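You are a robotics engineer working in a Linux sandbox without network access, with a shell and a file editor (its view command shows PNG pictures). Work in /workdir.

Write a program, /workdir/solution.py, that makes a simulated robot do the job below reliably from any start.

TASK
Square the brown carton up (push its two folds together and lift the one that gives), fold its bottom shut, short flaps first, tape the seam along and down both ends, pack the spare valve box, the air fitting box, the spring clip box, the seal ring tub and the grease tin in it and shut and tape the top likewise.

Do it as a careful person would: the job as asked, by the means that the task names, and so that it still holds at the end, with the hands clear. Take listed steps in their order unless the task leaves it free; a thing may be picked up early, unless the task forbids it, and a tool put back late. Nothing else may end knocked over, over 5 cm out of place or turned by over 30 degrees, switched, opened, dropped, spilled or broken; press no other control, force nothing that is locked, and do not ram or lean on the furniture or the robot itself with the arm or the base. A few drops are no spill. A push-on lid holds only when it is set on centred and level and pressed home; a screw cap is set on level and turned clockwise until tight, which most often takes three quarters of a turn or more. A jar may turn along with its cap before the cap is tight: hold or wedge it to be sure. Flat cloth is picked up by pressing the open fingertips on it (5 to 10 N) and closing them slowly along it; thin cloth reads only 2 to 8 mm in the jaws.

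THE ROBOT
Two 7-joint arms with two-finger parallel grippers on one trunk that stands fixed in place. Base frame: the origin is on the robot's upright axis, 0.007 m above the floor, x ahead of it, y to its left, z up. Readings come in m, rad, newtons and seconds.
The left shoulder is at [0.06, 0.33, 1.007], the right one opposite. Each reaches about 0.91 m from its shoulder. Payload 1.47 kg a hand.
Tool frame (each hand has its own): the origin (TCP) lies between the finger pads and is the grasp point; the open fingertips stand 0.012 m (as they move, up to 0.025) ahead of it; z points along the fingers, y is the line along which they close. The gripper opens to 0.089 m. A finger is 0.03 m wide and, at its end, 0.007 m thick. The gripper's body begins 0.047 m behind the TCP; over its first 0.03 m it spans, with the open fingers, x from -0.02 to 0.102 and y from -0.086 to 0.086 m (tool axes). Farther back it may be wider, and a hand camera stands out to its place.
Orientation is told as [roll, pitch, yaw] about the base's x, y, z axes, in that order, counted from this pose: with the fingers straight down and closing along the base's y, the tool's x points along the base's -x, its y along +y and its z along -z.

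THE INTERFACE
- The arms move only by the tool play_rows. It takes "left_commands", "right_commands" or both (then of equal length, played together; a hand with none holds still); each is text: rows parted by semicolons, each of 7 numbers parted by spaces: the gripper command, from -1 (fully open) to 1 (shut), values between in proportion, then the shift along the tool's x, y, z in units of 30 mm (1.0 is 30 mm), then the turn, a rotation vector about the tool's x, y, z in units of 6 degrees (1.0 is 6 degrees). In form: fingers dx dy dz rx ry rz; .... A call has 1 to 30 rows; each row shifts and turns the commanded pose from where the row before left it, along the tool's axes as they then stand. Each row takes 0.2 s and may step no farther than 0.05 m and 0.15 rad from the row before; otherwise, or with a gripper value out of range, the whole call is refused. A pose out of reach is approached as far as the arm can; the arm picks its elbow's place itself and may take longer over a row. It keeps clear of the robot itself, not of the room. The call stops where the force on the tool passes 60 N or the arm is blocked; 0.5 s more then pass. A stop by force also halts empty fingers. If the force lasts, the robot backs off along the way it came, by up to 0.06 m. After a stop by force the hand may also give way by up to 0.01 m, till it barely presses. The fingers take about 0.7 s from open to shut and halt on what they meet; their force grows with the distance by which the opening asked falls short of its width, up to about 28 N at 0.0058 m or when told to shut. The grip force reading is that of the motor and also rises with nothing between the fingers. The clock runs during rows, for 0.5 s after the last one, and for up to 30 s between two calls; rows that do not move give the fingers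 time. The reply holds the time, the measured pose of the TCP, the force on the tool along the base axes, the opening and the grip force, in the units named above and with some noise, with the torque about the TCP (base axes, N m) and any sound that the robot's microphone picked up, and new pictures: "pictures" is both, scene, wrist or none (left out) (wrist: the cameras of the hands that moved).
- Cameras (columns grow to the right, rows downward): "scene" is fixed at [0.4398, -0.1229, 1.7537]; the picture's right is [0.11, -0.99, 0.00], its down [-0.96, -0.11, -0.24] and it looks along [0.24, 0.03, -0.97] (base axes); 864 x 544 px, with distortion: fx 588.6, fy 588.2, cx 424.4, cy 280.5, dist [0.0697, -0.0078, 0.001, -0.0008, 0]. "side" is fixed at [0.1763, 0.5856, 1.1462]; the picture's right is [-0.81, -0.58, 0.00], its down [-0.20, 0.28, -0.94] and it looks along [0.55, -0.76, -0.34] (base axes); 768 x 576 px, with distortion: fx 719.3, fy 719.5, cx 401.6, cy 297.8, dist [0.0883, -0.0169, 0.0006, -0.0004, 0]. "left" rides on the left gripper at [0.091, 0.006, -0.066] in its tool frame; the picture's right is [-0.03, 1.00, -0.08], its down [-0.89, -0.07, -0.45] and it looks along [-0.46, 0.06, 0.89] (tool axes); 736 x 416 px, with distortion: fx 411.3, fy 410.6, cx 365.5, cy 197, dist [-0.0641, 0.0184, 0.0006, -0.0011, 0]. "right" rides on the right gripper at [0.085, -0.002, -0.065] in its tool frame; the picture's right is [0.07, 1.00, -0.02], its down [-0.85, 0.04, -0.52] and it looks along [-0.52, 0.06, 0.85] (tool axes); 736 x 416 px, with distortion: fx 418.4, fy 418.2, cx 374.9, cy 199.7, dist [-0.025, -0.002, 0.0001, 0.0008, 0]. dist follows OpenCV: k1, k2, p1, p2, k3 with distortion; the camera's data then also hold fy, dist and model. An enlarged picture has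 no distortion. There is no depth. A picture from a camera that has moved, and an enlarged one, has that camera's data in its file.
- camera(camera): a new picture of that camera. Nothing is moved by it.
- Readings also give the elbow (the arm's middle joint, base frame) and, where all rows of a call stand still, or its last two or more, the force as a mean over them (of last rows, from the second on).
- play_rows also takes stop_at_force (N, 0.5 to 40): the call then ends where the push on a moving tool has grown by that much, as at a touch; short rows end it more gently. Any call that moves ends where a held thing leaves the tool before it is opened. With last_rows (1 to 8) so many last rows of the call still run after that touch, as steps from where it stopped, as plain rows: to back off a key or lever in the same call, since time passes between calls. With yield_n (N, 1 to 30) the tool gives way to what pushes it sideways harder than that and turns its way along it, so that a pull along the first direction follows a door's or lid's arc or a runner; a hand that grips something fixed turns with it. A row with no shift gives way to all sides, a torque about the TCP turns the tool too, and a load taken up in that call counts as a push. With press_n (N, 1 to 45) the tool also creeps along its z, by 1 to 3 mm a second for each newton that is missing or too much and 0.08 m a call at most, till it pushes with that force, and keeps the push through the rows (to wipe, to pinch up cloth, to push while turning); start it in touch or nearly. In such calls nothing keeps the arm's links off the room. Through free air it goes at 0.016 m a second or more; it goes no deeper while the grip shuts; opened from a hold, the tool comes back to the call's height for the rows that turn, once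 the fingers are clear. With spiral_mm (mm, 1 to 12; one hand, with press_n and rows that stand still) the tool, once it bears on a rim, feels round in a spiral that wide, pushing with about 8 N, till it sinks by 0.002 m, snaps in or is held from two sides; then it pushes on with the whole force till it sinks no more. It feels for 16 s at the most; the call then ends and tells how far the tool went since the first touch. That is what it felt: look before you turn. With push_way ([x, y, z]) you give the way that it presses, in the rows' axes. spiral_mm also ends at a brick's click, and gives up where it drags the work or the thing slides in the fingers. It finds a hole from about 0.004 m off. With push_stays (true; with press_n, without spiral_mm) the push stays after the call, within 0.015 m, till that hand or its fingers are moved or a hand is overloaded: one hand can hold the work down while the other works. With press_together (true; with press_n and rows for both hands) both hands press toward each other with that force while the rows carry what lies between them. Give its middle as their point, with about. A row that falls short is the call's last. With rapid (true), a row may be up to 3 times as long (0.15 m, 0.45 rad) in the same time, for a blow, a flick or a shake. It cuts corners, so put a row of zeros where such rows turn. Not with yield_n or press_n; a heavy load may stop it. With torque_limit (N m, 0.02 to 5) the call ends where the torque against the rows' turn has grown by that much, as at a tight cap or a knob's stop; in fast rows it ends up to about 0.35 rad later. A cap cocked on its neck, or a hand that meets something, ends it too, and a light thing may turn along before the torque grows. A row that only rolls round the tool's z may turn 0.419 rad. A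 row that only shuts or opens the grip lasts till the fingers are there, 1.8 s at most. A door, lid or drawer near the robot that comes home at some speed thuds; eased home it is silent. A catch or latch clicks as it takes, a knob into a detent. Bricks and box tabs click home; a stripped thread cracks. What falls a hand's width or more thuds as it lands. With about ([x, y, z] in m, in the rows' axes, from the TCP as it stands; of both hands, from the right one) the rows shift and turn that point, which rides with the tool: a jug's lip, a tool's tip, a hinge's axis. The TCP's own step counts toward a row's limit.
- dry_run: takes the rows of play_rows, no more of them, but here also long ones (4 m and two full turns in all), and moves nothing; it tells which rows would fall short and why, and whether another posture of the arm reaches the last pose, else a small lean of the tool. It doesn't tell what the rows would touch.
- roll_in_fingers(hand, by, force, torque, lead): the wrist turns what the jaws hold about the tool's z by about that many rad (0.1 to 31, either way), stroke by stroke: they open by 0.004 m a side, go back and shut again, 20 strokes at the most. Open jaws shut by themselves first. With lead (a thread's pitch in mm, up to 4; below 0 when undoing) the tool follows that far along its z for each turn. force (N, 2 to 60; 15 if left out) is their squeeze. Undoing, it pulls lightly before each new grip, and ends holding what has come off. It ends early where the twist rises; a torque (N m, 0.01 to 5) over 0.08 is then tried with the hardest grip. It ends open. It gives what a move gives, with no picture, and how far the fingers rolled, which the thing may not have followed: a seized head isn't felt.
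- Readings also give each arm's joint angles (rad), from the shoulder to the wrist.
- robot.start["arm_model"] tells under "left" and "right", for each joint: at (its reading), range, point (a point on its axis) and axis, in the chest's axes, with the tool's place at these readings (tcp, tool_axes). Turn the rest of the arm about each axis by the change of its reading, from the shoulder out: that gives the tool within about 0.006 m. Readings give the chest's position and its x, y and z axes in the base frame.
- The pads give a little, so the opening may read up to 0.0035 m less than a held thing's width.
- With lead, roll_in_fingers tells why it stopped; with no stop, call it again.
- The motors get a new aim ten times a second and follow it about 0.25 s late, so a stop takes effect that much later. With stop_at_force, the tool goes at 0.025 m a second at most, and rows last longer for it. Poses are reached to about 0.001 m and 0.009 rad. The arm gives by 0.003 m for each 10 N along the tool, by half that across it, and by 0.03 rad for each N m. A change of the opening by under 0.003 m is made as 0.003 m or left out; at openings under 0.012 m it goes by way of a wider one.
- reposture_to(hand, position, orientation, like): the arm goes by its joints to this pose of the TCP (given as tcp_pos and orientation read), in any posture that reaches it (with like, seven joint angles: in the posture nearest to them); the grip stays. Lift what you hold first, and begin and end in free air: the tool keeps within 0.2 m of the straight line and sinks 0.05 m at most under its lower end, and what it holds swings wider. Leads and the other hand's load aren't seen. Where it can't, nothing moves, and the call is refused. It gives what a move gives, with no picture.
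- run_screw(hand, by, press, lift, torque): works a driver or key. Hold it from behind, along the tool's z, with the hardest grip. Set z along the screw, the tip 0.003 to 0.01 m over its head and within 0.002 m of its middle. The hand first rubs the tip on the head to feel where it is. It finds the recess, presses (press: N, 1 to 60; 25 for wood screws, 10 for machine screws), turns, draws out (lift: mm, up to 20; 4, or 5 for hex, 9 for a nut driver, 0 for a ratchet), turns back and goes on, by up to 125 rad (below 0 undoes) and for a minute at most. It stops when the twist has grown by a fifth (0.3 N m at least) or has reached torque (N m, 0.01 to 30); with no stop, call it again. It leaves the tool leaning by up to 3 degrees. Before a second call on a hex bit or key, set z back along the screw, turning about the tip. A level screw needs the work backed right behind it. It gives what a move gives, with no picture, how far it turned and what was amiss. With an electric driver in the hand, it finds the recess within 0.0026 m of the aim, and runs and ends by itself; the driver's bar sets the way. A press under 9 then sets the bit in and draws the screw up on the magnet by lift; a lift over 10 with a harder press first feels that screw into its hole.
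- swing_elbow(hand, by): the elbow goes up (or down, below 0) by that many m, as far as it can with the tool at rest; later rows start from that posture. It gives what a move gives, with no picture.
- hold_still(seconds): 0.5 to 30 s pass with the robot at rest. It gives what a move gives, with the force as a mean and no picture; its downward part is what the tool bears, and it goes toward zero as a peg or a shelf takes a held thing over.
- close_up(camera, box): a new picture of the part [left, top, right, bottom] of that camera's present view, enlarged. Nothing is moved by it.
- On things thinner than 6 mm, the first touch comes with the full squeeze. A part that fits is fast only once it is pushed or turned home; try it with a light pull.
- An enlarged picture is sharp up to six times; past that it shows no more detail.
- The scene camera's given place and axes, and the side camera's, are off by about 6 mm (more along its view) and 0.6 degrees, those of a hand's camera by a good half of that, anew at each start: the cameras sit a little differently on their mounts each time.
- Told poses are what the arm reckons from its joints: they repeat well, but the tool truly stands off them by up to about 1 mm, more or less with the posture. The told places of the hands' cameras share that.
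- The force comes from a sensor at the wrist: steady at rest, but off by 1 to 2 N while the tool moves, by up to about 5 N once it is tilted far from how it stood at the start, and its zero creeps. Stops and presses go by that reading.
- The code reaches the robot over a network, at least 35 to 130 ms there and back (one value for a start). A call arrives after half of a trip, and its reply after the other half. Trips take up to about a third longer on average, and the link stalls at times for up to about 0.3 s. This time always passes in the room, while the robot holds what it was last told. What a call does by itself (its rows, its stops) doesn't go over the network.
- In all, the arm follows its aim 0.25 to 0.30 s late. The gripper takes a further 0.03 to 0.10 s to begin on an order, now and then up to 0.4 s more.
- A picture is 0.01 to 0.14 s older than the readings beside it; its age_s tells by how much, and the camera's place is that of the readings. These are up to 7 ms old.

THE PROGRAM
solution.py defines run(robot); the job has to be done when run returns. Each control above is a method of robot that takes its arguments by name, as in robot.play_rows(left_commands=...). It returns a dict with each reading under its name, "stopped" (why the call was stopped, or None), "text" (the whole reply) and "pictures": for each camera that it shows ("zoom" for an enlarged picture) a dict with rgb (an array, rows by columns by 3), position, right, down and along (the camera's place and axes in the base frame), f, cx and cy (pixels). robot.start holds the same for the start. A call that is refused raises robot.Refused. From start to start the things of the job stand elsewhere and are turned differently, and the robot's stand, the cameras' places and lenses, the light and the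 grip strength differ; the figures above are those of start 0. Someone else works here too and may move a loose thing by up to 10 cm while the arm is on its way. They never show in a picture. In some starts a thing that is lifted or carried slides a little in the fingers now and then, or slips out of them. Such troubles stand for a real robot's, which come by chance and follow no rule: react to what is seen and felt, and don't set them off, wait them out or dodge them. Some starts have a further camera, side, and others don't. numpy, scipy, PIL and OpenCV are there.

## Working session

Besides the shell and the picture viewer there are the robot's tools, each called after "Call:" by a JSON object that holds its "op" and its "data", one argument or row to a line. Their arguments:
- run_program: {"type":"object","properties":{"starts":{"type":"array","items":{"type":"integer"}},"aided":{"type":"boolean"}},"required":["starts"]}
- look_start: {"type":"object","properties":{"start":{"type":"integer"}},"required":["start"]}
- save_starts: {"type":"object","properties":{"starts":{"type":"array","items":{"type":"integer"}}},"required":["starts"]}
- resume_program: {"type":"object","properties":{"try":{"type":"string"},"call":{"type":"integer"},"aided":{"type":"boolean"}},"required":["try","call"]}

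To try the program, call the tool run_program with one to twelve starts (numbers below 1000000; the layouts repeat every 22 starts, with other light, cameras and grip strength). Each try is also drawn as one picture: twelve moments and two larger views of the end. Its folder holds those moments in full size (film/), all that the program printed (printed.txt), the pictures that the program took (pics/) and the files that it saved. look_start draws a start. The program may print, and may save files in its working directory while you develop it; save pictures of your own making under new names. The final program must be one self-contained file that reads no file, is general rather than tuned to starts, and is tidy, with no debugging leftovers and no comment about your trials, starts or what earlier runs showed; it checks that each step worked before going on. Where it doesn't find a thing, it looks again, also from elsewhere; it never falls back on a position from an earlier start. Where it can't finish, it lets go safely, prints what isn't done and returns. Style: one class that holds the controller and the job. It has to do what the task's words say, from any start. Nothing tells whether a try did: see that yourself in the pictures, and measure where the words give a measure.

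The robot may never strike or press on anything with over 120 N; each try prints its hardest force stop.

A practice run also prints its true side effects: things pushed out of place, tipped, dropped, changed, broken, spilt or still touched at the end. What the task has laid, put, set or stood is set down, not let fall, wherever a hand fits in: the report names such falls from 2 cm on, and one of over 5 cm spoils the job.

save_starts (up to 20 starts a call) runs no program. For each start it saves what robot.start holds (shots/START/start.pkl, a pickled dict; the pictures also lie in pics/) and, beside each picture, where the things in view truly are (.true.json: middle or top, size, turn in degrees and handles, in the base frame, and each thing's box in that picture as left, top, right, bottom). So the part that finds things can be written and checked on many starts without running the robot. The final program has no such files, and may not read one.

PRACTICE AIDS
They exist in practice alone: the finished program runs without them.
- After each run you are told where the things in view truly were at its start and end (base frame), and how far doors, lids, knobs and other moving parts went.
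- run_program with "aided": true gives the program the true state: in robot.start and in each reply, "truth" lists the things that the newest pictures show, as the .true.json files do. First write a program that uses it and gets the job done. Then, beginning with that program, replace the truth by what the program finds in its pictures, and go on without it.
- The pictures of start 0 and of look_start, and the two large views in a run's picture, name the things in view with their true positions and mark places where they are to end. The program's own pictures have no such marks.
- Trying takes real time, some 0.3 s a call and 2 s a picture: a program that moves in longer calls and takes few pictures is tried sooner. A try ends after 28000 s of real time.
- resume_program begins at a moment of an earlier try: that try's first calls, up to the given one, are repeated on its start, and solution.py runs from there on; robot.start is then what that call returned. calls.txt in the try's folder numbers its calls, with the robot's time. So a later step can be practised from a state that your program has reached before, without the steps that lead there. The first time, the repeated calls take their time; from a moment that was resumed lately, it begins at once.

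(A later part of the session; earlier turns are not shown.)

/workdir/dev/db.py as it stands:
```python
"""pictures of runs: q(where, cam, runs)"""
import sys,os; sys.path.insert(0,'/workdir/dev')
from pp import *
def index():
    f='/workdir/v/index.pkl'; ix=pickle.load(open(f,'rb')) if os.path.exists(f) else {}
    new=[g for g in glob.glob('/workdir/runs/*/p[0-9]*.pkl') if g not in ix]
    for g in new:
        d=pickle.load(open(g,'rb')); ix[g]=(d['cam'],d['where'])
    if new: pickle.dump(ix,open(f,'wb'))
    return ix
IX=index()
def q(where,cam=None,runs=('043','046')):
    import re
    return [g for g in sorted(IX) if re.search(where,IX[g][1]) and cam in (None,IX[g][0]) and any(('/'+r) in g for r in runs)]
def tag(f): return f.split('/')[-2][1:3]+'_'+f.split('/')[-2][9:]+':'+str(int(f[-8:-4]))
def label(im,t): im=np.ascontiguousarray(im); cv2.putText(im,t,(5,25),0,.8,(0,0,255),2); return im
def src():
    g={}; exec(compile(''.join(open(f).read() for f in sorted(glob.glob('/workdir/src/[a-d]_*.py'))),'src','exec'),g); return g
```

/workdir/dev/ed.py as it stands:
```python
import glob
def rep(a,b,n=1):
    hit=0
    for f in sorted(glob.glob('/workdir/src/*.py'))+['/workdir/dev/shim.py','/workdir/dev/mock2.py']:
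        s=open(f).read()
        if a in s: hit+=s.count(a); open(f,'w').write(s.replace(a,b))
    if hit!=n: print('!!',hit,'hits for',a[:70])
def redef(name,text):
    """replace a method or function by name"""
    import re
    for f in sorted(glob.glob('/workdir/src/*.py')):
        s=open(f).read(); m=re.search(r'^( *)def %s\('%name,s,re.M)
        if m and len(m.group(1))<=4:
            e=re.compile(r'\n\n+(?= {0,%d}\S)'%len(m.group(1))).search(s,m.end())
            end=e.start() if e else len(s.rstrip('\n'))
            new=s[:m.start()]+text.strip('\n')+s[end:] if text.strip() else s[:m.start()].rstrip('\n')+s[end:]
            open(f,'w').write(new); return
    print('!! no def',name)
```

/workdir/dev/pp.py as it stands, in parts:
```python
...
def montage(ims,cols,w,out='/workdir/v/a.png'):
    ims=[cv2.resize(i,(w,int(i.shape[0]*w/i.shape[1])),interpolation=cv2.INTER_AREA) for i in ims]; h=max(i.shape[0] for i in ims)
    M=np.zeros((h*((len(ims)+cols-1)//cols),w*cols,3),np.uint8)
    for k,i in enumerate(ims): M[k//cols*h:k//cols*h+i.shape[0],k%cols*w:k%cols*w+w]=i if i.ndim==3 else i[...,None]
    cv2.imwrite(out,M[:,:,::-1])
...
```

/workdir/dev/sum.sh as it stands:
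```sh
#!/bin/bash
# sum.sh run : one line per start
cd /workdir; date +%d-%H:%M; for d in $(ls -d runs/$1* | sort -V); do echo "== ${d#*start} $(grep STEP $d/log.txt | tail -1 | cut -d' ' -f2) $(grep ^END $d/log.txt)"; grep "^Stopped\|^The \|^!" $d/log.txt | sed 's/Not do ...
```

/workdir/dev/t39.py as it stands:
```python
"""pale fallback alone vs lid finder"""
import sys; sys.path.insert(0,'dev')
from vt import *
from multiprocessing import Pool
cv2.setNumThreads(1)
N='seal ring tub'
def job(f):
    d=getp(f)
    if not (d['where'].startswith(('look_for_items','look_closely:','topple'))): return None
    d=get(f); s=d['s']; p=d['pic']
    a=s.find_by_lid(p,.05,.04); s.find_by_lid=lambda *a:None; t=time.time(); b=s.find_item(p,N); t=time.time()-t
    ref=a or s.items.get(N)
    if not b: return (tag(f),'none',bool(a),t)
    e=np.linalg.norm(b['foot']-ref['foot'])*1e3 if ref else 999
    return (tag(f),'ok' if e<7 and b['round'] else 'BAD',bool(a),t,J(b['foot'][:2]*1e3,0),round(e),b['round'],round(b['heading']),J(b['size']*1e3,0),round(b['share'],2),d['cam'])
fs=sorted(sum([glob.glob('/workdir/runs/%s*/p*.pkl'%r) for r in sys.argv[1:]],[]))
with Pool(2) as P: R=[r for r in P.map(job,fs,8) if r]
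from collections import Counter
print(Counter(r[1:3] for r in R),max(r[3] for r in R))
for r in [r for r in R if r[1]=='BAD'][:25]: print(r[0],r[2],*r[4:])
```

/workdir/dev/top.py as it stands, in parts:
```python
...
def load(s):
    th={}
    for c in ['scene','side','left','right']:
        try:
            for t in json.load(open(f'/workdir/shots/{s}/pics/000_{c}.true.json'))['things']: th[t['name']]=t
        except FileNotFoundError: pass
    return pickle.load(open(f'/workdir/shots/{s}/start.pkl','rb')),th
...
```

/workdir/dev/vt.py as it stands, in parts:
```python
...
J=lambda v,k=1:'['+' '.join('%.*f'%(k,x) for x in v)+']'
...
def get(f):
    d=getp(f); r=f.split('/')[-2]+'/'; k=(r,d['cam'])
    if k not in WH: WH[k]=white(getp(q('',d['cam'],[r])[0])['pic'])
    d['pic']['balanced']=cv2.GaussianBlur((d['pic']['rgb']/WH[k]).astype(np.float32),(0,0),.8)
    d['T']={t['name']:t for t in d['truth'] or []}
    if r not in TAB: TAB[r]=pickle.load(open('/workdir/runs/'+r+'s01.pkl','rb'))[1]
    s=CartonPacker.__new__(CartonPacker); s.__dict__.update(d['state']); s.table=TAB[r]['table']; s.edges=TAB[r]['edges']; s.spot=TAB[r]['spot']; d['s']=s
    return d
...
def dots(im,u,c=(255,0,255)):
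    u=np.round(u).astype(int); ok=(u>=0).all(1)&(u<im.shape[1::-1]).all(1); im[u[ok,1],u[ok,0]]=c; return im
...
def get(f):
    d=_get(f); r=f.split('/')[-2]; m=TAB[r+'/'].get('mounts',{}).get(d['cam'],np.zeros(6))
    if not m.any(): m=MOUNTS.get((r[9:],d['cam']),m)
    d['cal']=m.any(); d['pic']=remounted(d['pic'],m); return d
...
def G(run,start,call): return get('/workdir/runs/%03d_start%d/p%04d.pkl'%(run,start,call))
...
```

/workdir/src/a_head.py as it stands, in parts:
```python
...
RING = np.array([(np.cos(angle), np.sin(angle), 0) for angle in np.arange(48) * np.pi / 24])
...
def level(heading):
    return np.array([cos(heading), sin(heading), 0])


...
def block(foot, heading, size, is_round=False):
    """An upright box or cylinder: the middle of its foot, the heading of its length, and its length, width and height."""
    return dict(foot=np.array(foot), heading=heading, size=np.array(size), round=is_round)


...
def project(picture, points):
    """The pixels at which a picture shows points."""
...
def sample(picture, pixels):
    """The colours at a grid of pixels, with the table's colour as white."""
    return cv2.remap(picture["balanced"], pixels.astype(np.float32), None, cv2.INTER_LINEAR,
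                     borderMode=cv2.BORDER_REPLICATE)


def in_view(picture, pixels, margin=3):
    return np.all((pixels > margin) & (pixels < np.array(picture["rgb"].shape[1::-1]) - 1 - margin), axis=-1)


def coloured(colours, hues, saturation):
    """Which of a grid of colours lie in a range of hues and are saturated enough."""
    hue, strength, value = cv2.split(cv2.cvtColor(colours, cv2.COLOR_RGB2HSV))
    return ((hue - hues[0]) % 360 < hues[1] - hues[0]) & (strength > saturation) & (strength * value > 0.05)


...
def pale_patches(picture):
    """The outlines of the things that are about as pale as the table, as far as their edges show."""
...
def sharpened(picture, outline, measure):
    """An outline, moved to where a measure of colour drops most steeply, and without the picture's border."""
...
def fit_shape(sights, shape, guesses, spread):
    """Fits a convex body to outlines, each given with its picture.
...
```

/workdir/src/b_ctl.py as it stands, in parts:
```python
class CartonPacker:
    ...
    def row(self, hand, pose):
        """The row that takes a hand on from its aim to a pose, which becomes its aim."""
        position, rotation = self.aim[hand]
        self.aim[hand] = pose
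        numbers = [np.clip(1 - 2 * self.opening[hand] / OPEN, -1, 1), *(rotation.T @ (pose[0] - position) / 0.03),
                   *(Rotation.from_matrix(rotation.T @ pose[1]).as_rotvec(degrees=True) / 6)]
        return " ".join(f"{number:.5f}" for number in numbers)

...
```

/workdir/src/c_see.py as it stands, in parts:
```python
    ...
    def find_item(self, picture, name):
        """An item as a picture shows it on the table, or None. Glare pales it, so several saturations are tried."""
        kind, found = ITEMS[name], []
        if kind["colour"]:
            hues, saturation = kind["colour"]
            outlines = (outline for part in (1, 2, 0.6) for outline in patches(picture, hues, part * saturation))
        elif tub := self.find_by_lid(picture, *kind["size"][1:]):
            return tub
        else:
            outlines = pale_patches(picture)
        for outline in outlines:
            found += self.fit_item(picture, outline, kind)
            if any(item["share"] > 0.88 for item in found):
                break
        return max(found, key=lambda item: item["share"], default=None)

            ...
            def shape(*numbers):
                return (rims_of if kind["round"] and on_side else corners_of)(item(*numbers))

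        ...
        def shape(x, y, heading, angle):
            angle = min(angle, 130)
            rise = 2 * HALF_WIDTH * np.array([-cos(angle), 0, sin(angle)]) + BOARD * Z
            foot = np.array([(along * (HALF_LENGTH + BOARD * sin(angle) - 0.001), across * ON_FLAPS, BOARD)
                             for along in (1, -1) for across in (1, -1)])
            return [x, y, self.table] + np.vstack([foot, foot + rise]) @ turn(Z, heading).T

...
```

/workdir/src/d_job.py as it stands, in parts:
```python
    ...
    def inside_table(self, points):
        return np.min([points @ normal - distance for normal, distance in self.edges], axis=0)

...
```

Call:
{"op": "run_program", "data": {
  "starts": [170,181,182,183,166,140]
}}

```text
start 170: the program ran to its end; ended at 932 s after 491 calls; force stops 0; side effects: none; picture: runs/065_start170/film.png
truly, at the start (base frame, m): brown carton middle [0.65, -0.215, 0.768], turned -99.0 degrees; spare valve box middle [0.695, -0.022, 0.784], turned -60.0 degrees; brown carton inside top [0.606, -0.208, 0.855], turned -99.0 degrees; air fitting box middle [0.644, 0.098, 0.782], turned -106.0 degrees; spring clip box middle [0.57, -0.013, 0.781], turned -172.0 degrees; seal ring tub middle [0.802, -0.025, 0.787], turned -97.0 degrees; grease tin middle [0.829, 0.146, 0.784], turned -102.0 degrees; brown carton back bottom flap middle [0.53, -0.368, 0.778], turned to 0.0 degrees (shut 90.0, open 0.0); brown carton front bottom flap middle [0.558, -0.2, 0.768], turned to 0.0 degrees (shut 90.0, open 0.0); brown carton left bottom flap middle [0.567, -0.166, 0.775], turned to 0.0 degrees (shut 90.0, open 0.0); brown carton right bottom flap middle [0.528, -0.403, 0.771], turned to -0.0 degrees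 (shut 90.0, open 0.0); brown carton back wall middle [0.622, -0.383, 0.778], turned to 178.0 degrees (shut 90.0, open 0.0); brown carton left wall middle [0.656, -0.181, 0.775], turned to 2.0 degrees (shut 90.0, open 0.0); brown carton back top flap middle [0.715, -0.398, 0.778], turned to 0.0 degrees (shut 90.0, open 0.0); brown carton front top flap middle [0.743, -0.231, 0.768], turned to 0.0 degrees (shut 90.0, open 0.0); brown carton left top flap middle [0.745, -0.195, 0.775], turned to 0.0 degrees (shut 90.0, open 0.0)
truly, at the end (base frame, m): 
truly, parts that move: brown carton back bottom flap turns from 90 (shut) to 0 (open) degrees: 0 at the start, -0.5 to 90.3 on the way, 90.1 at the end; brown carton front bottom flap turns from 90 (shut) to 0 (open) degrees: 0 at the start, -0.1 to 90.3 on the way, 90.1 at the end; brown carton left bottom flap turns from 90 (shut) to 0 (open) degrees: 0 at the start, 0 to 97.9 on the way, 89.9 at the end; brown carton right bottom flap turns from 90 (shut) to 0 (open) degrees: -0 at the start, -0 to 96.5 on the way, 89.9 at the end; brown carton back wall turns from 90 (shut) to 0 (open) degrees: 178 at the start, 45 to 178 on the way, 90.8 at the end; brown carton left wall turns from 90 (shut) to 0 (open) degrees: 2 at the start, 2 to 135 on the way, 89.2 at the end; brown carton back top flap turns from 90 (shut) to 0 (open) degrees: 0 at the start, -0.2 to 2.5 on the way, 0.1 at the end; brown carton front top flap turns from 90 (shut) to 0 (open) degrees: 0 at the start, -0.6 to 1 on the way, 0 at the end

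start 181: the program ran to its end; ended at 289 s after 191 calls; force stops 0; side effects: sp grease was dropped, not set down; seal ring tub was let fall 3 cm into its place; grease tin was let fall 6 cm into its place; picture: runs/065_start181/film.png
truly, at the start (base frame, m): brown carton middle [0.663, -0.175, 0.756], turned -91.0 degrees; spare valve box middle [0.772, 0.034, 0.773], turned -79.0 degrees; brown carton inside top [0.619, -0.174, 0.842], turned -91.0 degrees; air fitting box middle [0.633, 0.183, 0.771], turned 152.0 degrees; spring clip box middle [0.743, 0.247, 0.769], turned 14.0 degrees; seal ring tub middle [0.865, 0.065, 0.774], turned -72.0 degrees; grease tin middle [0.669, 0.041, 0.771], turned 139.0 degrees; brown carton back bottom flap middle [0.565, -0.343, 0.765], turned to 0.0 degrees (shut 90.0, open 0.0); brown carton front bottom flap middle [0.569, -0.173, 0.756], turned to 0.0 degrees (shut 90.0, open 0.0); brown carton left bottom flap middle [0.574, -0.138, 0.762], turned to 0.0 degrees (shut 90.0, open 0.0); brown carton right bottom flap middle [0.568, -0.378, 0.759], turned to -0.0 degrees (shut 90.0, open 0.0); brown carton back wall middle [0.659, -0.345, 0.765], turned to 178.0 degrees (shut 90.0, open 0.0); brown carton left wall middle [0.664, -0.14, 0.762], turned to 2.0 degrees (shut 90.0, open 0.0); brown carton right wall middle [0.658, -0.38, 0.759], turned to 2.0 degrees (shut 90.0, open 0.0)
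truly, at the end (base frame, m): brown carton middle [0.663, -0.175, 0.756], turned -91.0 degrees; spare valve box middle [0.745, 0.336, 0.773], turned 0.0 degrees; brown carton inside top [0.619, -0.174, 0.842], turned -91.0 degrees; air fitting box middle [0.626, 0.182, 0.771], turned 151.0 degrees; spring clip box middle [0.743, 0.247, 0.769], turned 14.0 degrees; seal ring tub middle [0.812, 0.119, 0.78], turned -32.0 degrees; grease tin middle [0.766, 0.168, 0.771], turned 96.0 degrees
truly, parts that move: brown carton back bottom flap turns from 90 (shut) to 0 (open) degrees: 0 at the start, 0 to 0 on the way, 0 at the end; brown carton front bottom flap turns from 90 (shut) to 0 (open) degrees: 0 at the start, 0 to 0 on the way, 0 at the end; brown carton left bottom flap turns from 90 (shut) to 0 (open) degrees: 0 at the start, 0 to 0 on the way, 0 at the end; brown carton right bottom flap turns from 90 (shut) to 0 (open) degrees: -0 at the start, -0 to -0 on the way, -0 at the end; brown carton back wall turns from 90 (shut) to 0 (open) degrees: 178 at the start, 178 to 178 on the way, 178 at the end; brown carton left wall turns from 90 (shut) to 0 (open) degrees: 2 at the start, 2 to 2 on the way, 2 at the end; brown carton right wall turns from 90 (shut) to 0 (open) degrees: 2 at the start, 2 to 2 on the way, 2 at the end; brown carton right top flap turns from 90 (shut) to 0 (open) degrees: -0 at the start, -0 to -0 on the way, -0 at the end

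start 182: the program ran to its end; ended at 960 s after 512 calls; force stops 0; side effects: none; picture: runs/065_start182/film.png
truly, at the start (base frame, m): brown carton middle [0.625, -0.194, 0.76], turned -90.0 degrees; spare valve box middle [0.842, 0.072, 0.777], turned 94.0 degrees; brown carton inside top [0.58, -0.194, 0.846], turned -90.0 degrees; air fitting box middle [0.707, 0.04, 0.775], turned -87.0 degrees; spring clip box middle [0.549, 0.004, 0.773], turned -69.0 degrees; seal ring tub middle [0.748, 0.195, 0.777], turned -81.0 degrees; grease tin middle [0.588, 0.253, 0.774], turned -77.0 degrees; brown carton left bottom flap middle [0.535, -0.16, 0.767], turned to 0.0 degrees (shut 90.0, open 0.0); brown carton front bottom flap middle [0.531, -0.195, 0.76], turned to 0.0 degrees (shut 90.0, open 0.0); brown carton left wall middle [0.625, -0.159, 0.767], turned to 2.0 degrees (shut 90.0, open 0.0); brown carton back bottom flap middle [0.532, -0.365, 0.769], turned to 0.0 degrees (shut 90.0, open 0.0); brown carton back wall middle [0.626, -0.364, 0.769], turned to 178.0 degrees (shut 90.0, open 0.0); brown carton left top flap middle [0.715, -0.158, 0.767], turned to 0.0 degrees (shut 90.0, open 0.0); brown carton front top flap middle [0.719, -0.193, 0.76], turned to 0.0 degrees (shut 90.0, open 0.0)
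truly, at the end (base frame, m): brown carton middle [0.658, -0.021, 0.81], turned -30.0 degrees; spare valve box middle [0.532, -0.119, 0.785], turned 150.0 degrees; brown carton inside top [0.614, -0.096, 0.766], turned -30.0 degrees; air fitting box middle [0.79, 0.365, 0.775], turned 3.0 degrees; spring clip box middle [0.792, 0.274, 0.773], turned -5.0 degrees; seal ring tub middle [0.755, 0.228, 0.781], turned 74.0 degrees; grease tin middle [0.605, 0.161, 0.774], turned 175.0 degrees
truly, parts that move: brown carton left bottom flap turns from 90 (shut) to 0 (open) degrees: 0 at the start, 0 to 99.7 on the way, 89.9 at the end; brown carton front bottom flap turns from 90 (shut) to 0 (open) degrees: 0 at the start, -0.2 to 90.3 on the way, 90.1 at the end; brown carton left wall turns from 90 (shut) to 0 (open) degrees: 2 at the start, 2 to 135 on the way, 88.9 at the end; brown carton back bottom flap turns from 90 (shut) to 0 (open) degrees: 0 at the start, 0 to 90.3 on the way, 90.1 at the end; brown carton back wall turns from 90 (shut) to 0 (open) degrees: 178 at the start, 45 to 178 on the way, 91.1 at the end; brown carton left top flap turns from 90 (shut) to 0 (open) degrees: 0 at the start, 0 to 0 on the way, 0 at the end; brown carton front top flap turns from 90 (shut) to 0 (open) degrees: 0 at the start, -0.6 to 1 on the way, -0.3 at the end; brown carton right bottom flap turns from 90 (shut) to 0 (open) degrees: -0 at the start, -0 to 97.8 on the way, 89.9 at the end

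start 183: the program ran to its end; ended at 276 s after 171 calls; force stops 0; side effects: sp rings on the floor; sp rings was dropped, not set down; picture: runs/065_start183/film.png
truly, at the start (base frame, m): brown carton middle [0.712, -0.241, 0.765], turned -97.0 degrees; spare valve box middle [0.673, -0.025, 0.782], turned -178.0 degrees; brown carton inside top [0.668, -0.236, 0.852], turned -97.0 degrees; air fitting box middle [0.713, 0.207, 0.78], turned -108.0 degrees; spring clip box middle [0.542, 0.076, 0.778], turned 14.0 degrees; seal ring tub middle [0.535, -0.073, 0.784], turned -45.0 degrees; grease tin middle [0.806, 0.129, 0.78], turned -159.0 degrees; brown carton front bottom flap middle [0.619, -0.23, 0.765], turned to 0.0 degrees (shut 90.0, open 0.0); brown carton left bottom flap middle [0.627, -0.196, 0.772], turned to 0.0 degrees (shut 90.0, open 0.0); brown carton back bottom flap middle [0.598, -0.399, 0.775], turned to 0.0 degrees (shut 90.0, open 0.0); brown carton right bottom flap middle [0.598, -0.434, 0.768], turned to -0.0 degrees (shut 90.0, open 0.0); brown carton left wall middle [0.716, -0.207, 0.772], turned to 2.0 degrees (shut 90.0, open 0.0); brown carton back wall middle [0.691, -0.41, 0.775], turned to 178.0 degrees (shut 90.0, open 0.0)
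truly, at the end (base frame, m): spare valve box middle [0.611, 0.141, 0.782], turned 161.0 degrees; brown carton inside top [0.668, -0.236, 0.852], turned -97.0 degrees; air fitting box middle [0.713, 0.207, 0.78], turned -108.0 degrees; spring clip box middle [0.701, 0.305, 0.778], turned -2.0 degrees; seal ring tub middle [0.339, 0.132, 0.027], turned 130.0 degrees; grease tin middle [0.806, 0.129, 0.78], turned -159.0 degrees
truly, parts that move: brown carton front bottom flap turns from 90 (shut) to 0 (open) degrees: 0 at the start, 0 to 0 on the way, 0 at the end; brown carton left bottom flap turns from 90 (shut) to 0 (open) degrees: 0 at the start, 0 to 0 on the way, 0 at the end; brown carton back bottom flap turns from 90 (shut) to 0 (open) degrees: 0 at the start, 0 to 0 on the way, 0 at the end; brown carton right bottom flap turns from 90 (shut) to 0 (open) degrees: -0 at the start, -0 to -0 on the way, -0 at the end; brown carton left wall turns from 90 (shut) to 0 (open) degrees: 2 at the start, 2 to 2 on the way, 2 at the end; brown carton back wall turns from 90 (shut) to 0 (open) degrees: 178 at the start, 178 to 178 on the way, 178 at the end; brown carton right wall turns from 90 (shut) to 0 (open) degrees: 2 at the start, 2 to 2 on the way, 2 at the end; brown carton back top flap turns from 90 (shut) to 0 (open) degrees: 0 at the start, 0 to 0 on the way, 0 at the end

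start 166: the program ran to its end; ended at 827 s after 439 calls; force stops 0; side effects: none; picture: runs/065_start166/film.png
truly, at the start (base frame, m): brown carton middle [0.61, -0.209, 0.767], turned -71.0 degrees; spare valve box middle [0.7, 0.228, 0.785], turned 88.0 degrees; brown carton inside top [0.567, -0.224, 0.854], turned -71.0 degrees; air fitting box middle [0.608, 0.255, 0.783], turned -54.0 degrees; spring clip box middle [0.739, 0.089, 0.781], turned -70.0 degrees; seal ring tub middle [0.602, 0.034, 0.785], turned -11.0 degrees; grease tin middle [0.558, 0.116, 0.782], turned 151.0 degrees; brown carton left bottom flap middle [0.513, -0.206, 0.774], turned to 0.0 degrees (shut 90.0, open 0.0); brown carton front bottom flap middle [0.521, -0.24, 0.767], turned to 0.0 degrees (shut 90.0, open 0.0); brown carton left wall middle [0.598, -0.176, 0.774], turned to 2.0 degrees (shut 90.0, open 0.0); brown carton back bottom flap middle [0.578, -0.4, 0.777], turned to 0.0 degrees (shut 90.0, open 0.0); brown carton right bottom flap middle [0.593, -0.432, 0.77], turned to -0.0 degrees (shut 90.0, open 0.0); brown carton back wall middle [0.666, -0.369, 0.777], turned to 178.0 degrees (shut 90.0, open 0.0); brown carton left top flap middle [0.683, -0.146, 0.774], turned to 0.0 degrees (shut 90.0, open 0.0); brown carton right wall middle [0.678, -0.402, 0.77], turned to 2.0 degrees (shut 90.0, open 0.0); brown carton front top flap middle [0.698, -0.178, 0.767], turned to 0.0 degrees (shut 90.0, open 0.0)
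truly, at the end (base frame, m): brown carton middle [0.671, 0.003, 0.818], turned -30.0 degrees; spare valve box middle [0.55, -0.097, 0.792], turned 150.0 degrees; brown carton inside top [0.628, -0.073, 0.773], turned -30.0 degrees; air fitting box middle [0.703, -0.077, 0.79], turned 5.0 degrees; spring clip box middle [0.642, -0.147, 0.788], turned -26.0 degrees; seal ring tub middle [0.623, -0.062, 0.788], turned -50.0 degrees; grease tin middle [0.573, -0.024, 0.789], turned 18.0 degrees; brown carton left top flap middle [0.524, -0.013, 0.908], turned to -0.0 degrees (shut 90.0, open 0.0)
truly, parts that move: brown carton left bottom flap turns from 90 (shut) to 0 (open) degrees: 0 at the start, 0 to 99.3 on the way, 89.8 at the end; brown carton front bottom flap turns from 90 (shut) to 0 (open) degrees: 0 at the start, -1.3 to 90.3 on the way, 90.1 at the end; brown carton left wall turns from 90 (shut) to 0 (open) degrees: 2 at the start, 2 to 109 on the way, 89 at the end; brown carton back bottom flap turns from 90 (shut) to 0 (open) degrees: 0 at the start, 0 to 90.3 on the way, 90.1 at the end; brown carton right bottom flap turns from 90 (shut) to 0 (open) degrees: -0 at the start, -0 to 97 on the way, 89.8 at the end; brown carton back wall turns from 90 (shut) to 0 (open) degrees: 178 at the start, 45.3 to 178 on the way, 91 at the end; brown carton left top flap turns from 90 (shut) to 0 (open) degrees: 0 at the start, 0 to 0 on the way, -0 at the end; brown carton right wall turns from 90 (shut) to 0 (open) degrees: 2 at the start, 2 to 134.7 on the way, 89 at the end

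start 140: the program ran to its end; ended at 809 s after 438 calls; force stops 0; side effects: none; picture: runs/065_start140/film.png
truly, at the start (base frame, m): brown carton middle [0.677, -0.167, 0.768], turned -82.0 degrees; spare valve box middle [0.66, 0.074, 0.787], turned -39.0 degrees; brown carton inside top [0.633, -0.174, 0.855], turned -82.0 degrees; air fitting box middle [0.767, 0.262, 0.785], turned 75.0 degrees; spring clip box middle [0.629, 0.217, 0.783], turned 43.0 degrees; seal ring tub middle [0.82, 0.101, 0.786], turned 9.0 degrees; grease tin middle [0.565, -0.004, 0.783], turned -80.0 degrees; brown carton front bottom flap middle [0.585, -0.181, 0.768], turned to 0.0 degrees (shut 90.0, open 0.0); brown carton left bottom flap middle [0.583, -0.146, 0.775], turned to 0.0 degrees (shut 90.0, open 0.0); brown carton back bottom flap middle [0.61, -0.349, 0.778], turned to 0.0 degrees (shut 90.0, open 0.0); brown carton right bottom flap middle [0.619, -0.383, 0.771], turned to -0.0 degrees (shut 90.0, open 0.0); brown carton left wall middle [0.672, -0.132, 0.775], turned to 2.0 degrees (shut 90.0, open 0.0); brown carton back wall middle [0.702, -0.335, 0.778], turned to 178.0 degrees (shut 90.0, open 0.0); brown carton right wall middle [0.708, -0.37, 0.771], turned to 2.0 degrees (shut 90.0, open 0.0)
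truly, at the end (base frame, m): brown carton middle [0.673, -0.001, 0.819], turned -30.0 degrees; spare valve box middle [0.55, -0.1, 0.794], turned -30.0 degrees; brown carton inside top [0.63, -0.076, 0.774], turned -30.0 degrees; air fitting box middle [0.704, -0.082, 0.792], turned -177.0 degrees; spring clip box middle [0.642, -0.151, 0.79], turned -27.0 degrees; seal ring tub middle [0.628, -0.065, 0.79], turned -43.0 degrees; grease tin middle [0.574, -0.027, 0.79], turned -137.0 degrees; brown carton left top flap middle [0.526, -0.016, 0.909], turned to 0.0 degrees (shut 90.0, open 0.0)
truly, parts that move: brown carton front bottom flap turns from 90 (shut) to 0 (open) degrees: 0 at the start, -1.4 to 90.3 on the way, 90.1 at the end; brown carton left bottom flap turns from 90 (shut) to 0 (open) degrees: 0 at the start, 0 to 100.5 on the way, 89.8 at the end; brown carton back bottom flap turns from 90 (shut) to 0 (open) degrees: 0 at the start, 0 to 90.3 on the way, 90.1 at the end; brown carton right bottom flap turns from 90 (shut) to 0 (open) degrees: -0 at the start, -0.1 to 96.2 on the way, 89.8 at the end; brown carton left wall turns from 90 (shut) to 0 (open) degrees: 2 at the start, 2 to 103.6 on the way, 88.6 at the end; brown carton back wall turns from 90 (shut) to 0 (open) degrees: 178 at the start, 45 to 178 on the way, 91.4 at the end; brown carton right wall turns from 90 (shut) to 0 (open) degrees: 2 at the start, 2 to 135 on the way, 88.6 at the end; brown carton right top flap turns from 90 (shut) to 0 (open) degrees: -0 at the start, -0 to -0 on the way, 0 at the end
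```

```bash
cd /workdir && dev/sum.sh 065 | cut -c1-130; cat > dev/t42.py <<'E'
import sys; sys.path.insert(0,'dev')
from vt import *
import re
ims=[]
for st in (170,181,182,166,140):
    log=open('/workdir/runs/065_start%d/log.txt'%st).read(); c0=int(re.findall(r'(\d+) dropped',log)[-1]); last=None
    for f in sorted(glob.glob('/workdir/runs/065_start%d/p*.pkl'%st)):
        if int(f[-8:-4])>c0:
            it=pickle.load(open(f,'rb'))['state']['items']; now=' | '.join('%s %.0f'%(J(it[n]['foot'][:2]*100,0),it[n]['size'][0]*100) for n in ('seal ring tub','grease tin') if n in it)
            if now!=last: print(st,f[-8:-4],now)
            last=now
E
python3 dev/t42.py | tr '\n' ';'
```

```text
05-00:15
== 140 6 
== 166 6 
== 170 6 
! 69 what the left hand held has slipped out park:1174<put_aside:1082<<genexpr>:1057
! 94 what the left hand held has slipped out pick:1141<put_aside:1081<<genexpr>:1057
! 423 what the left hand held has slipped out put_in:1768<pack_item:1736<pack:1722
! 443 what the left hand held has slipped out put_in:1766<pack_item:1736<pack:1722
== 181 1 
! 53 an item was not felt between the fingers grip:1158<pick:1140<put_aside:1081
! 137 not found: seal ring tub look_for_items:848<make_room:1046<topple:1934
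! 150 not found: seal ring tub look_for_items:848<make_room:1046<topple:1921
! 163 not found: seal ring tub look_for_items:848<make_room:1046<topple:1921
! 176 not found: seal ring tub look_for_items:848<make_room:1046<topple:1921
! 189 not found: seal ring tub look_for_items:848<make_room:1046<topple:1921
Stopped: not found: seal ring tub. 
== 182 6 
! 148 not found: seal ring tub look_for_items:848<make_room:1046<topple:1934
! 161 not found: seal ring tub look_for_items:848<make_room:1046<topple:1921
! 368 not found: seal ring tub look_for_items:848<pack:1721
! 392 what the left hand held has slipped out put_in:1766<pack_item:1736<pack:1722
! 410 not found: seal ring tub look_for_items:848<pack:1721
! 423 not found: seal ring tub look_for_items:848<pack:1721
! 436 not found: seal ring tub look_for_items:848<pack:1721
! 482 not found: seal ring tub look_for_items:848<pack:1721
! 497 not found: seal ring tub look_for_items:848<pack:1721
! 510 not found: seal ring tub look_for_items:848<pack:1721
Stopped: not found: seal ring tub. 
== 183 1 
! 98 a pose was out of reach topple:1932
! 117 not found: seal ring tub look_for_items:848<make_room:1046<topple:1921
! 130 not found: seal ring tub look_for_items:848<make_room:1046<topple:1921
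! 143 not found: seal ring tub look_for_items:848<make_room:1046<topple:1921
! 156 not found: seal ring tub look_for_items:848<make_room:1046<topple:1921
! 169 not found: seal ring tub look_for_items:848<make_room:1046<topple:1921
Stopped: not found: seal ring tub. 
170 0154 [61 6] 5 | [63 34] 6;170 0156 [66 6] 5 | [66 34] 5;170 0167 [64 24] 5 | [66 34] 5;170 0169 [64 25] 5 | [66 34] 5;170 0371 [64 25] 5 | [67 34] 5;170 0394 [64 25] 5 | [66 34] 5;170 0424 [66 34] 5;170 0456 [67 34] 5;170 0475 [66 34] 5;170 0490 ;181 0127 [73 6] 5 | [73 16] 5;181 0129 [73 6] 5 | [77 17] 5;182 0138 [70 10] 5 | [57 17] 5;182 0140 [70 10] 5 | [61 16] 5;182 0176 [46 24] 6 | [61 16] 5;182 0454 [47 24] 6 | [61 16] 5;166 0116 [58 6] 5 | [73 6] 5;166 0118 [62 5] 5 | [76 5] 5;166 0129 [78 29] 5 | [76 5] 5;166 0131 [77 29] 5 | [76 5] 5;166 0142 [77 29] 5 | [67 34] 5;166 0401 [67 34] 5;166 0438 ;140 0114 [58 6] 5 | [57 40] 5;140 0116 [61 2] 5 | [60 42] 5;140 0127 [78 36] 5 | [60 42] 5;140 0129 [77 36] 5 | [60 42] 5;140 0402 [60 42] 5;140 0437 ;
```

```bash
cd /workdir && cat > dev/t38.py <<'E'
import sys; sys.path.insert(0,'dev')
from vt import *
ims=[]
CASES=(('065_start181',(.812,.119,.78),127,137),('065_start182',(.755,.228,.781),138,148),('064_start140',(.641,.022,.793),168,179))
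if __name__=='__main__':
  for r,P,a,b in CASES[:2]:
    P=np.array(P); row=[[],[]]
    for f in [f for f in sorted(glob.glob('/workdir/runs/%s/p*.pkl'%r)) if a<=int(f[-8:-4])<=b][:6]:
        d=get(f); p=d['pic']; u=project(p,P).astype(int); k=int(.07*p['f']/np.linalg.norm(p['position']-P))
        im=p['rgb'].copy()
        for i,o in enumerate(pale_patches(p)): dots(im,o,[(255,0,255),(0,0,255),(0,200,0)][i%3])
        for j,m in enumerate((p['rgb'],im)):
            m=cv2.copyMakeBorder(m,300,300,300,300,0); row[j].append(cv2.resize(m[300+u[1]-k:300+u[1]+k,300+u[0]-k:300+u[0]+k],(200,200),interpolation=cv2.INTER_CUBIC))
    ims+=row[0]+row[1]
  montage(ims,6,200)
E
python3 dev/t38.py
```

```text
(no output)
```

View /workdir/v/a.png

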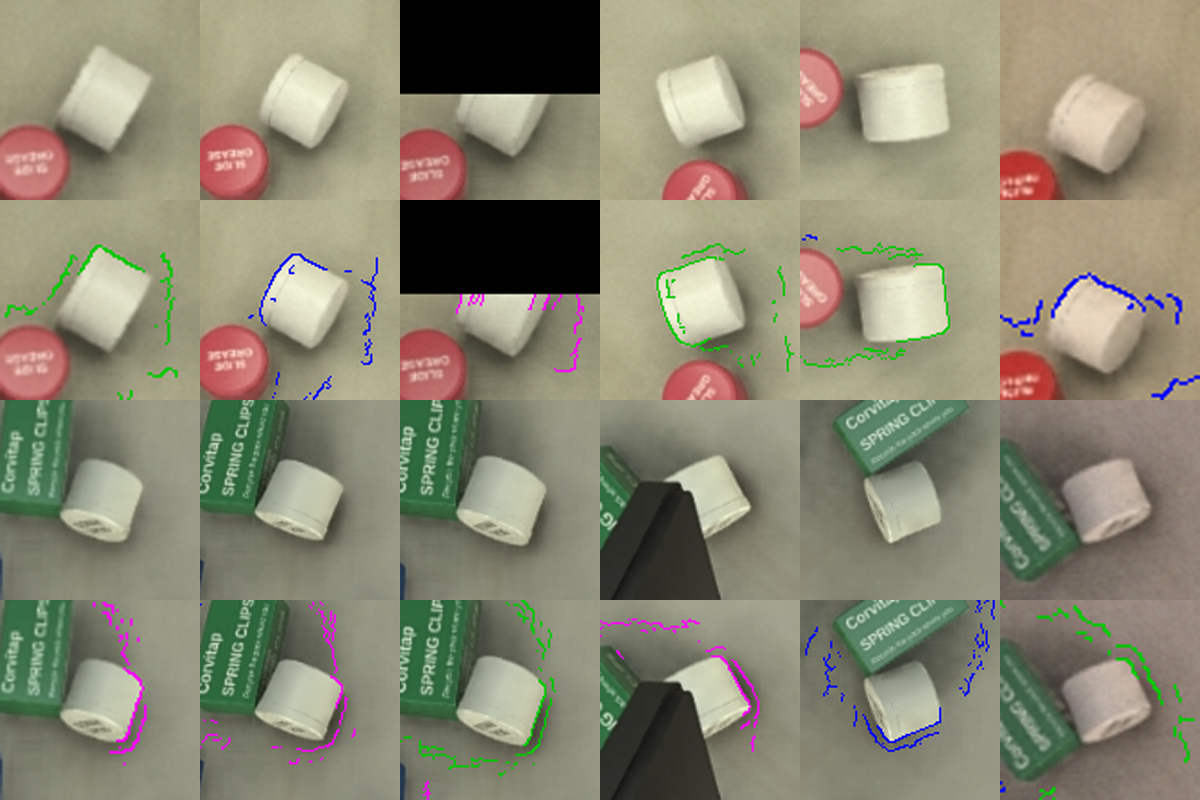

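```bash
cd /workdir && python3 - <<'E'
import sys; sys.path.insert(0,'dev')
from ed import *
redef('pale_patches','')
redef('find_by_lid','''    def white_spots(self, picture, height):
        """A grid at a height over the table, where on it a picture is white, and what gives the brightness all round."""
        grid = np.moveaxis(np.mgrid[0.44:1:0.002, -0.4:0.55:0.002, 0:1][..., 0], 0, -1) + (self.table + height) * Z
        pixels = project(picture, grid)
        colours = sample(picture, pixels)
        brightness = np.log(colours.min(axis=2) + 0.02)
        white = in_view(picture, pixels) & ~coloured(colours, (0, 360), 0.3) & ~coloured(colours, (-25, 70), 0.16)
        white = (cv2.blur(white * 1.0, (17, 17)) > 0.9) & (cv2.blur(brightness, (17, 17)) > -0.5)

        def around(radius):
            shifts = [np.column_stack([np.eye(2), way[1::-1] * radius / 0.002]) for way in RING[::2]]
            return np.array([cv2.warpAffine(brightness, shift, brightness.shape[::-1]) for shift in shifts])

        return grid, white & (self.inside_table(grid) > 0), around

    def find_by_lid(self, picture, width, height):
        """An upright tub, by the disc at its height that looks most like a white lid with lettering, or None."""
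        def lid(x, y, scale):
            return [x, y, self.table + height] + scale * width / 2 * RING

        grid, white, around = self.white_spots(picture, height)
        radii, rim = np.arange(0.023, 0.028, 0.001), around(0.021)
        steps = np.array([np.clip(around(r - 0.002) - around(r + 0.002), -0.1, 0.1).mean(axis=0) for r in radii])
        lettering = np.clip(np.median(rim, axis=0) - cv2.blur(around(0)[0], (13, 13)), -0.15, 0.15)
        scores = (steps + 0.25 * lettering - 0.2 * rim.std(axis=0)) * white
        size, row, column = np.unravel_index(scores.argmax(), scores.shape)
        self.dbg = scores.max()
        if scores.max() < 0.082:
            return None
        outline = sharpened(picture, project(picture, grid[row, column] + radii[size] * RING), np.min)
        (x, y, scale), share = fit_shape([(picture, outline)], lid, [(*grid[row, column, :2], 1)], (0.03, 0.03, 0.04))
        tub = block((x, y, self.table), 0, (scale * width, scale * width, height), True)
        return tub if share > 0.5 and abs(scale - 1) < 0.18 else None

    def white_patches(self, picture):
        """The outline of the white patch that stands out best from its own shadow, if there is one."""
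        grid, white, around = self.white_spots(picture, 0.025)
        steps = 0
        for inner, outer in itertools.pairwise(map(around, np.arange(0.018, 0.037, 0.003))):
            steps = np.clip(inner - outer, steps, 0.1)
        scores = cv2.blur(steps.mean(axis=0), (3, 3)) * white
        self.dbg = scores.max(), grid.reshape(-1, 3)[scores.argmax()]
        spokes = [np.outer(np.arange(0.013, 0.043, 0.0005), level(heading)) for heading in range(360)]
        pixels = project(picture, grid.reshape(-1, 3)[scores.argmax()] + np.array(spokes))
        brightness = sample(picture, pixels).min(axis=2)
        edges = np.argmax(brightness[:, :-4] - brightness[:, 4:], axis=1) + 2
        return [pixels[range(360), edges]] if scores.max() > 0.07 else []
''')
rep('outlines = pale_patches(picture)','outlines = self.white_patches(picture)')
E
python3 --version; cat > dev/t43.py <<'E'
import sys; sys.path.insert(0,'dev')
from t38 import *
for r,P,a,b in CASES:
    for f in [f for f in sorted(glob.glob('/workdir/runs/%s/p*.pkl'%r)) if a<=int(f[-8:-4])<=b][:7]:
        d=get(f); p=d['pic']; s=d['s']; x=s.find_item(p,'seal ring tub'); s.white_patches(p); print(tag(f),d['cam'],'%.3f'%s.dbg[0],J((s.dbg[1]-P)[:2]*1e3,0),x and (J((x['foot']-P)[:2]*1e3,0),round(float(x.get('share',0)),2)))
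for c in (406,408,410,412,414,416):
    d=G(63,182,c); x=d['s'].find_item(d['pic'],'grease tin'); print(c,x and (J(x['foot']*1e3),J(x['size']*1e3),round(float(x['share']),2)))
E
python3 dev/t43.py; sed -i "s/e<7 and b\['round'\]/e<7/" dev/t39.py; python3 dev/t39.py 063_start17[04678] 063_start18[0345]
```

```text
Python 3.13.15
65_181:127 left 0.100 [4 -1] ('[2 -1]', 0.96)
65_181:129 left 0.100 [4 -3] ('[0 -2]', 0.98)
65_181:131 left 0.075 [-72 167] None
65_181:133 left 0.100 [2 3] ('[1 -0]', 0.97)
65_181:135 left 0.100 [2 -3] ('[0 -2]', 0.94)
65_181:137 scene 0.096 [-12 11] ('[-15 3]', 0.89)
65_182:138 left 0.100 [-5 -2] ('[0 0]', 0.97)
65_182:140 left 0.100 [-3 -2] ('[0 1]', 0.96)
65_182:142 left 0.100 [-5 -0] ('[0 0]', 0.95)
65_182:144 left 0.093 [-3 -4] None
65_182:146 left 0.100 [-3 -2] ('[-0 0]', 0.96)
65_182:148 scene 0.100 [-3 -6] ('[0 -3]', 0.98)
64_140:168 left 0.081 [-33 188] ('[-31 188]', 0.86)
64_140:170 left 0.086 [-111 -224] None
64_140:172 left 0.078 [-5 -4] ('[-2 -6]', 0.79)
64_140:174 left 0.080 [-3 -4] ('[-2 -5]', 0.82)
64_140:176 left 0.082 [61 222] ('[53 218]', 0.74)
64_140:178 scene 0.091 [-27 200] ('[-25 202]', 0.91)
64_140:179 scene 0.091 [-27 200] ('[-25 202]', 0.91)
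406 ('[523.3 211.0 758.1]', '[67.6 67.6 32.0]', 0.92)
408 None
410 ('[523.9 211.3 758.1]', '[67.6 67.6 32.0]', 0.96)
412 None
414 ('[522.9 210.2 758.1]', '[67.6 67.6 32.0]', 0.96)
416 ('[523.9 207.1 758.1]', '[67.6 67.6 32.0]', 0.97)
Counter({('ok', True): 80, ('none', False): 60, ('none', True): 32, ('BAD', True): 24}) 0.5678856372833252
63_170:39 True [812 -35] 10 True 102 [65 65 40] 0.74 left
63_170:47 True [808 -33] 10 True 287 [65 65 40] 0.7 left
63_170:62 True [809 -32] 10 True 167 [65 65 40] 0.72 left
63_170:75 True [808 -32] 10 True 283 [65 65 40] 0.73 left
63_170:90 True [809 -31] 10 True 164 [65 65 40] 0.71 left
63_170:547 True [638 -60] 7 True 142 [65 65 40] 0.72 left
63_170:566 True [637 -60] 7 True 70 [65 65 40] 0.72 left
63_174:85 True [799 274] 8 True 201 [65 65 40] 0.71 left
63_174:108 True [799 274] 8 True 199 [65 65 40] 0.72 left
63_174:317 True [799 274] 8 True 23 [65 65 40] 0.71 left
63_174:338 True [799 274] 8 True 24 [65 65 40] 0.72 left
63_177:366 True [659 -48] 9 True 84 [65 65 40] 0.71 left
63_177:381 True [660 -47] 9 True 136 [65 65 40] 0.71 left
63_177:400 True [661 -47] 9 True 137 [65 65 40] 0.74 left
63_178:41 True [842 -76] 12 True 104 [65 65 40] 0.77 left
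63_178:374 True [610 -101] 13 True 240 [65 65 40] 0.77 left
63_178:391 True [610 -101] 13 True 240 [65 65 40] 0.78 left
63_183:347 True [619 -89] 10 True 264 [65 65 40] 0.71 left
63_183:364 True [620 -90] 10 True 82 [65 65 40] 0.7 left
63_184:295 True [826 98] 8 True 185 [65 65 40] 0.75 left
63_184:369 True [624 -77] 8 True 141 [65 65 40] 0.73 left
63_184:386 True [625 -77] 8 True 143 [65 65 40] 0.75 left
63_185:372 True [634 -66] 9 True 128 [65 65 40] 0.71 left
63_185:389 True [633 -67] 9 True 259 [65 65 40] 0.71 left
```

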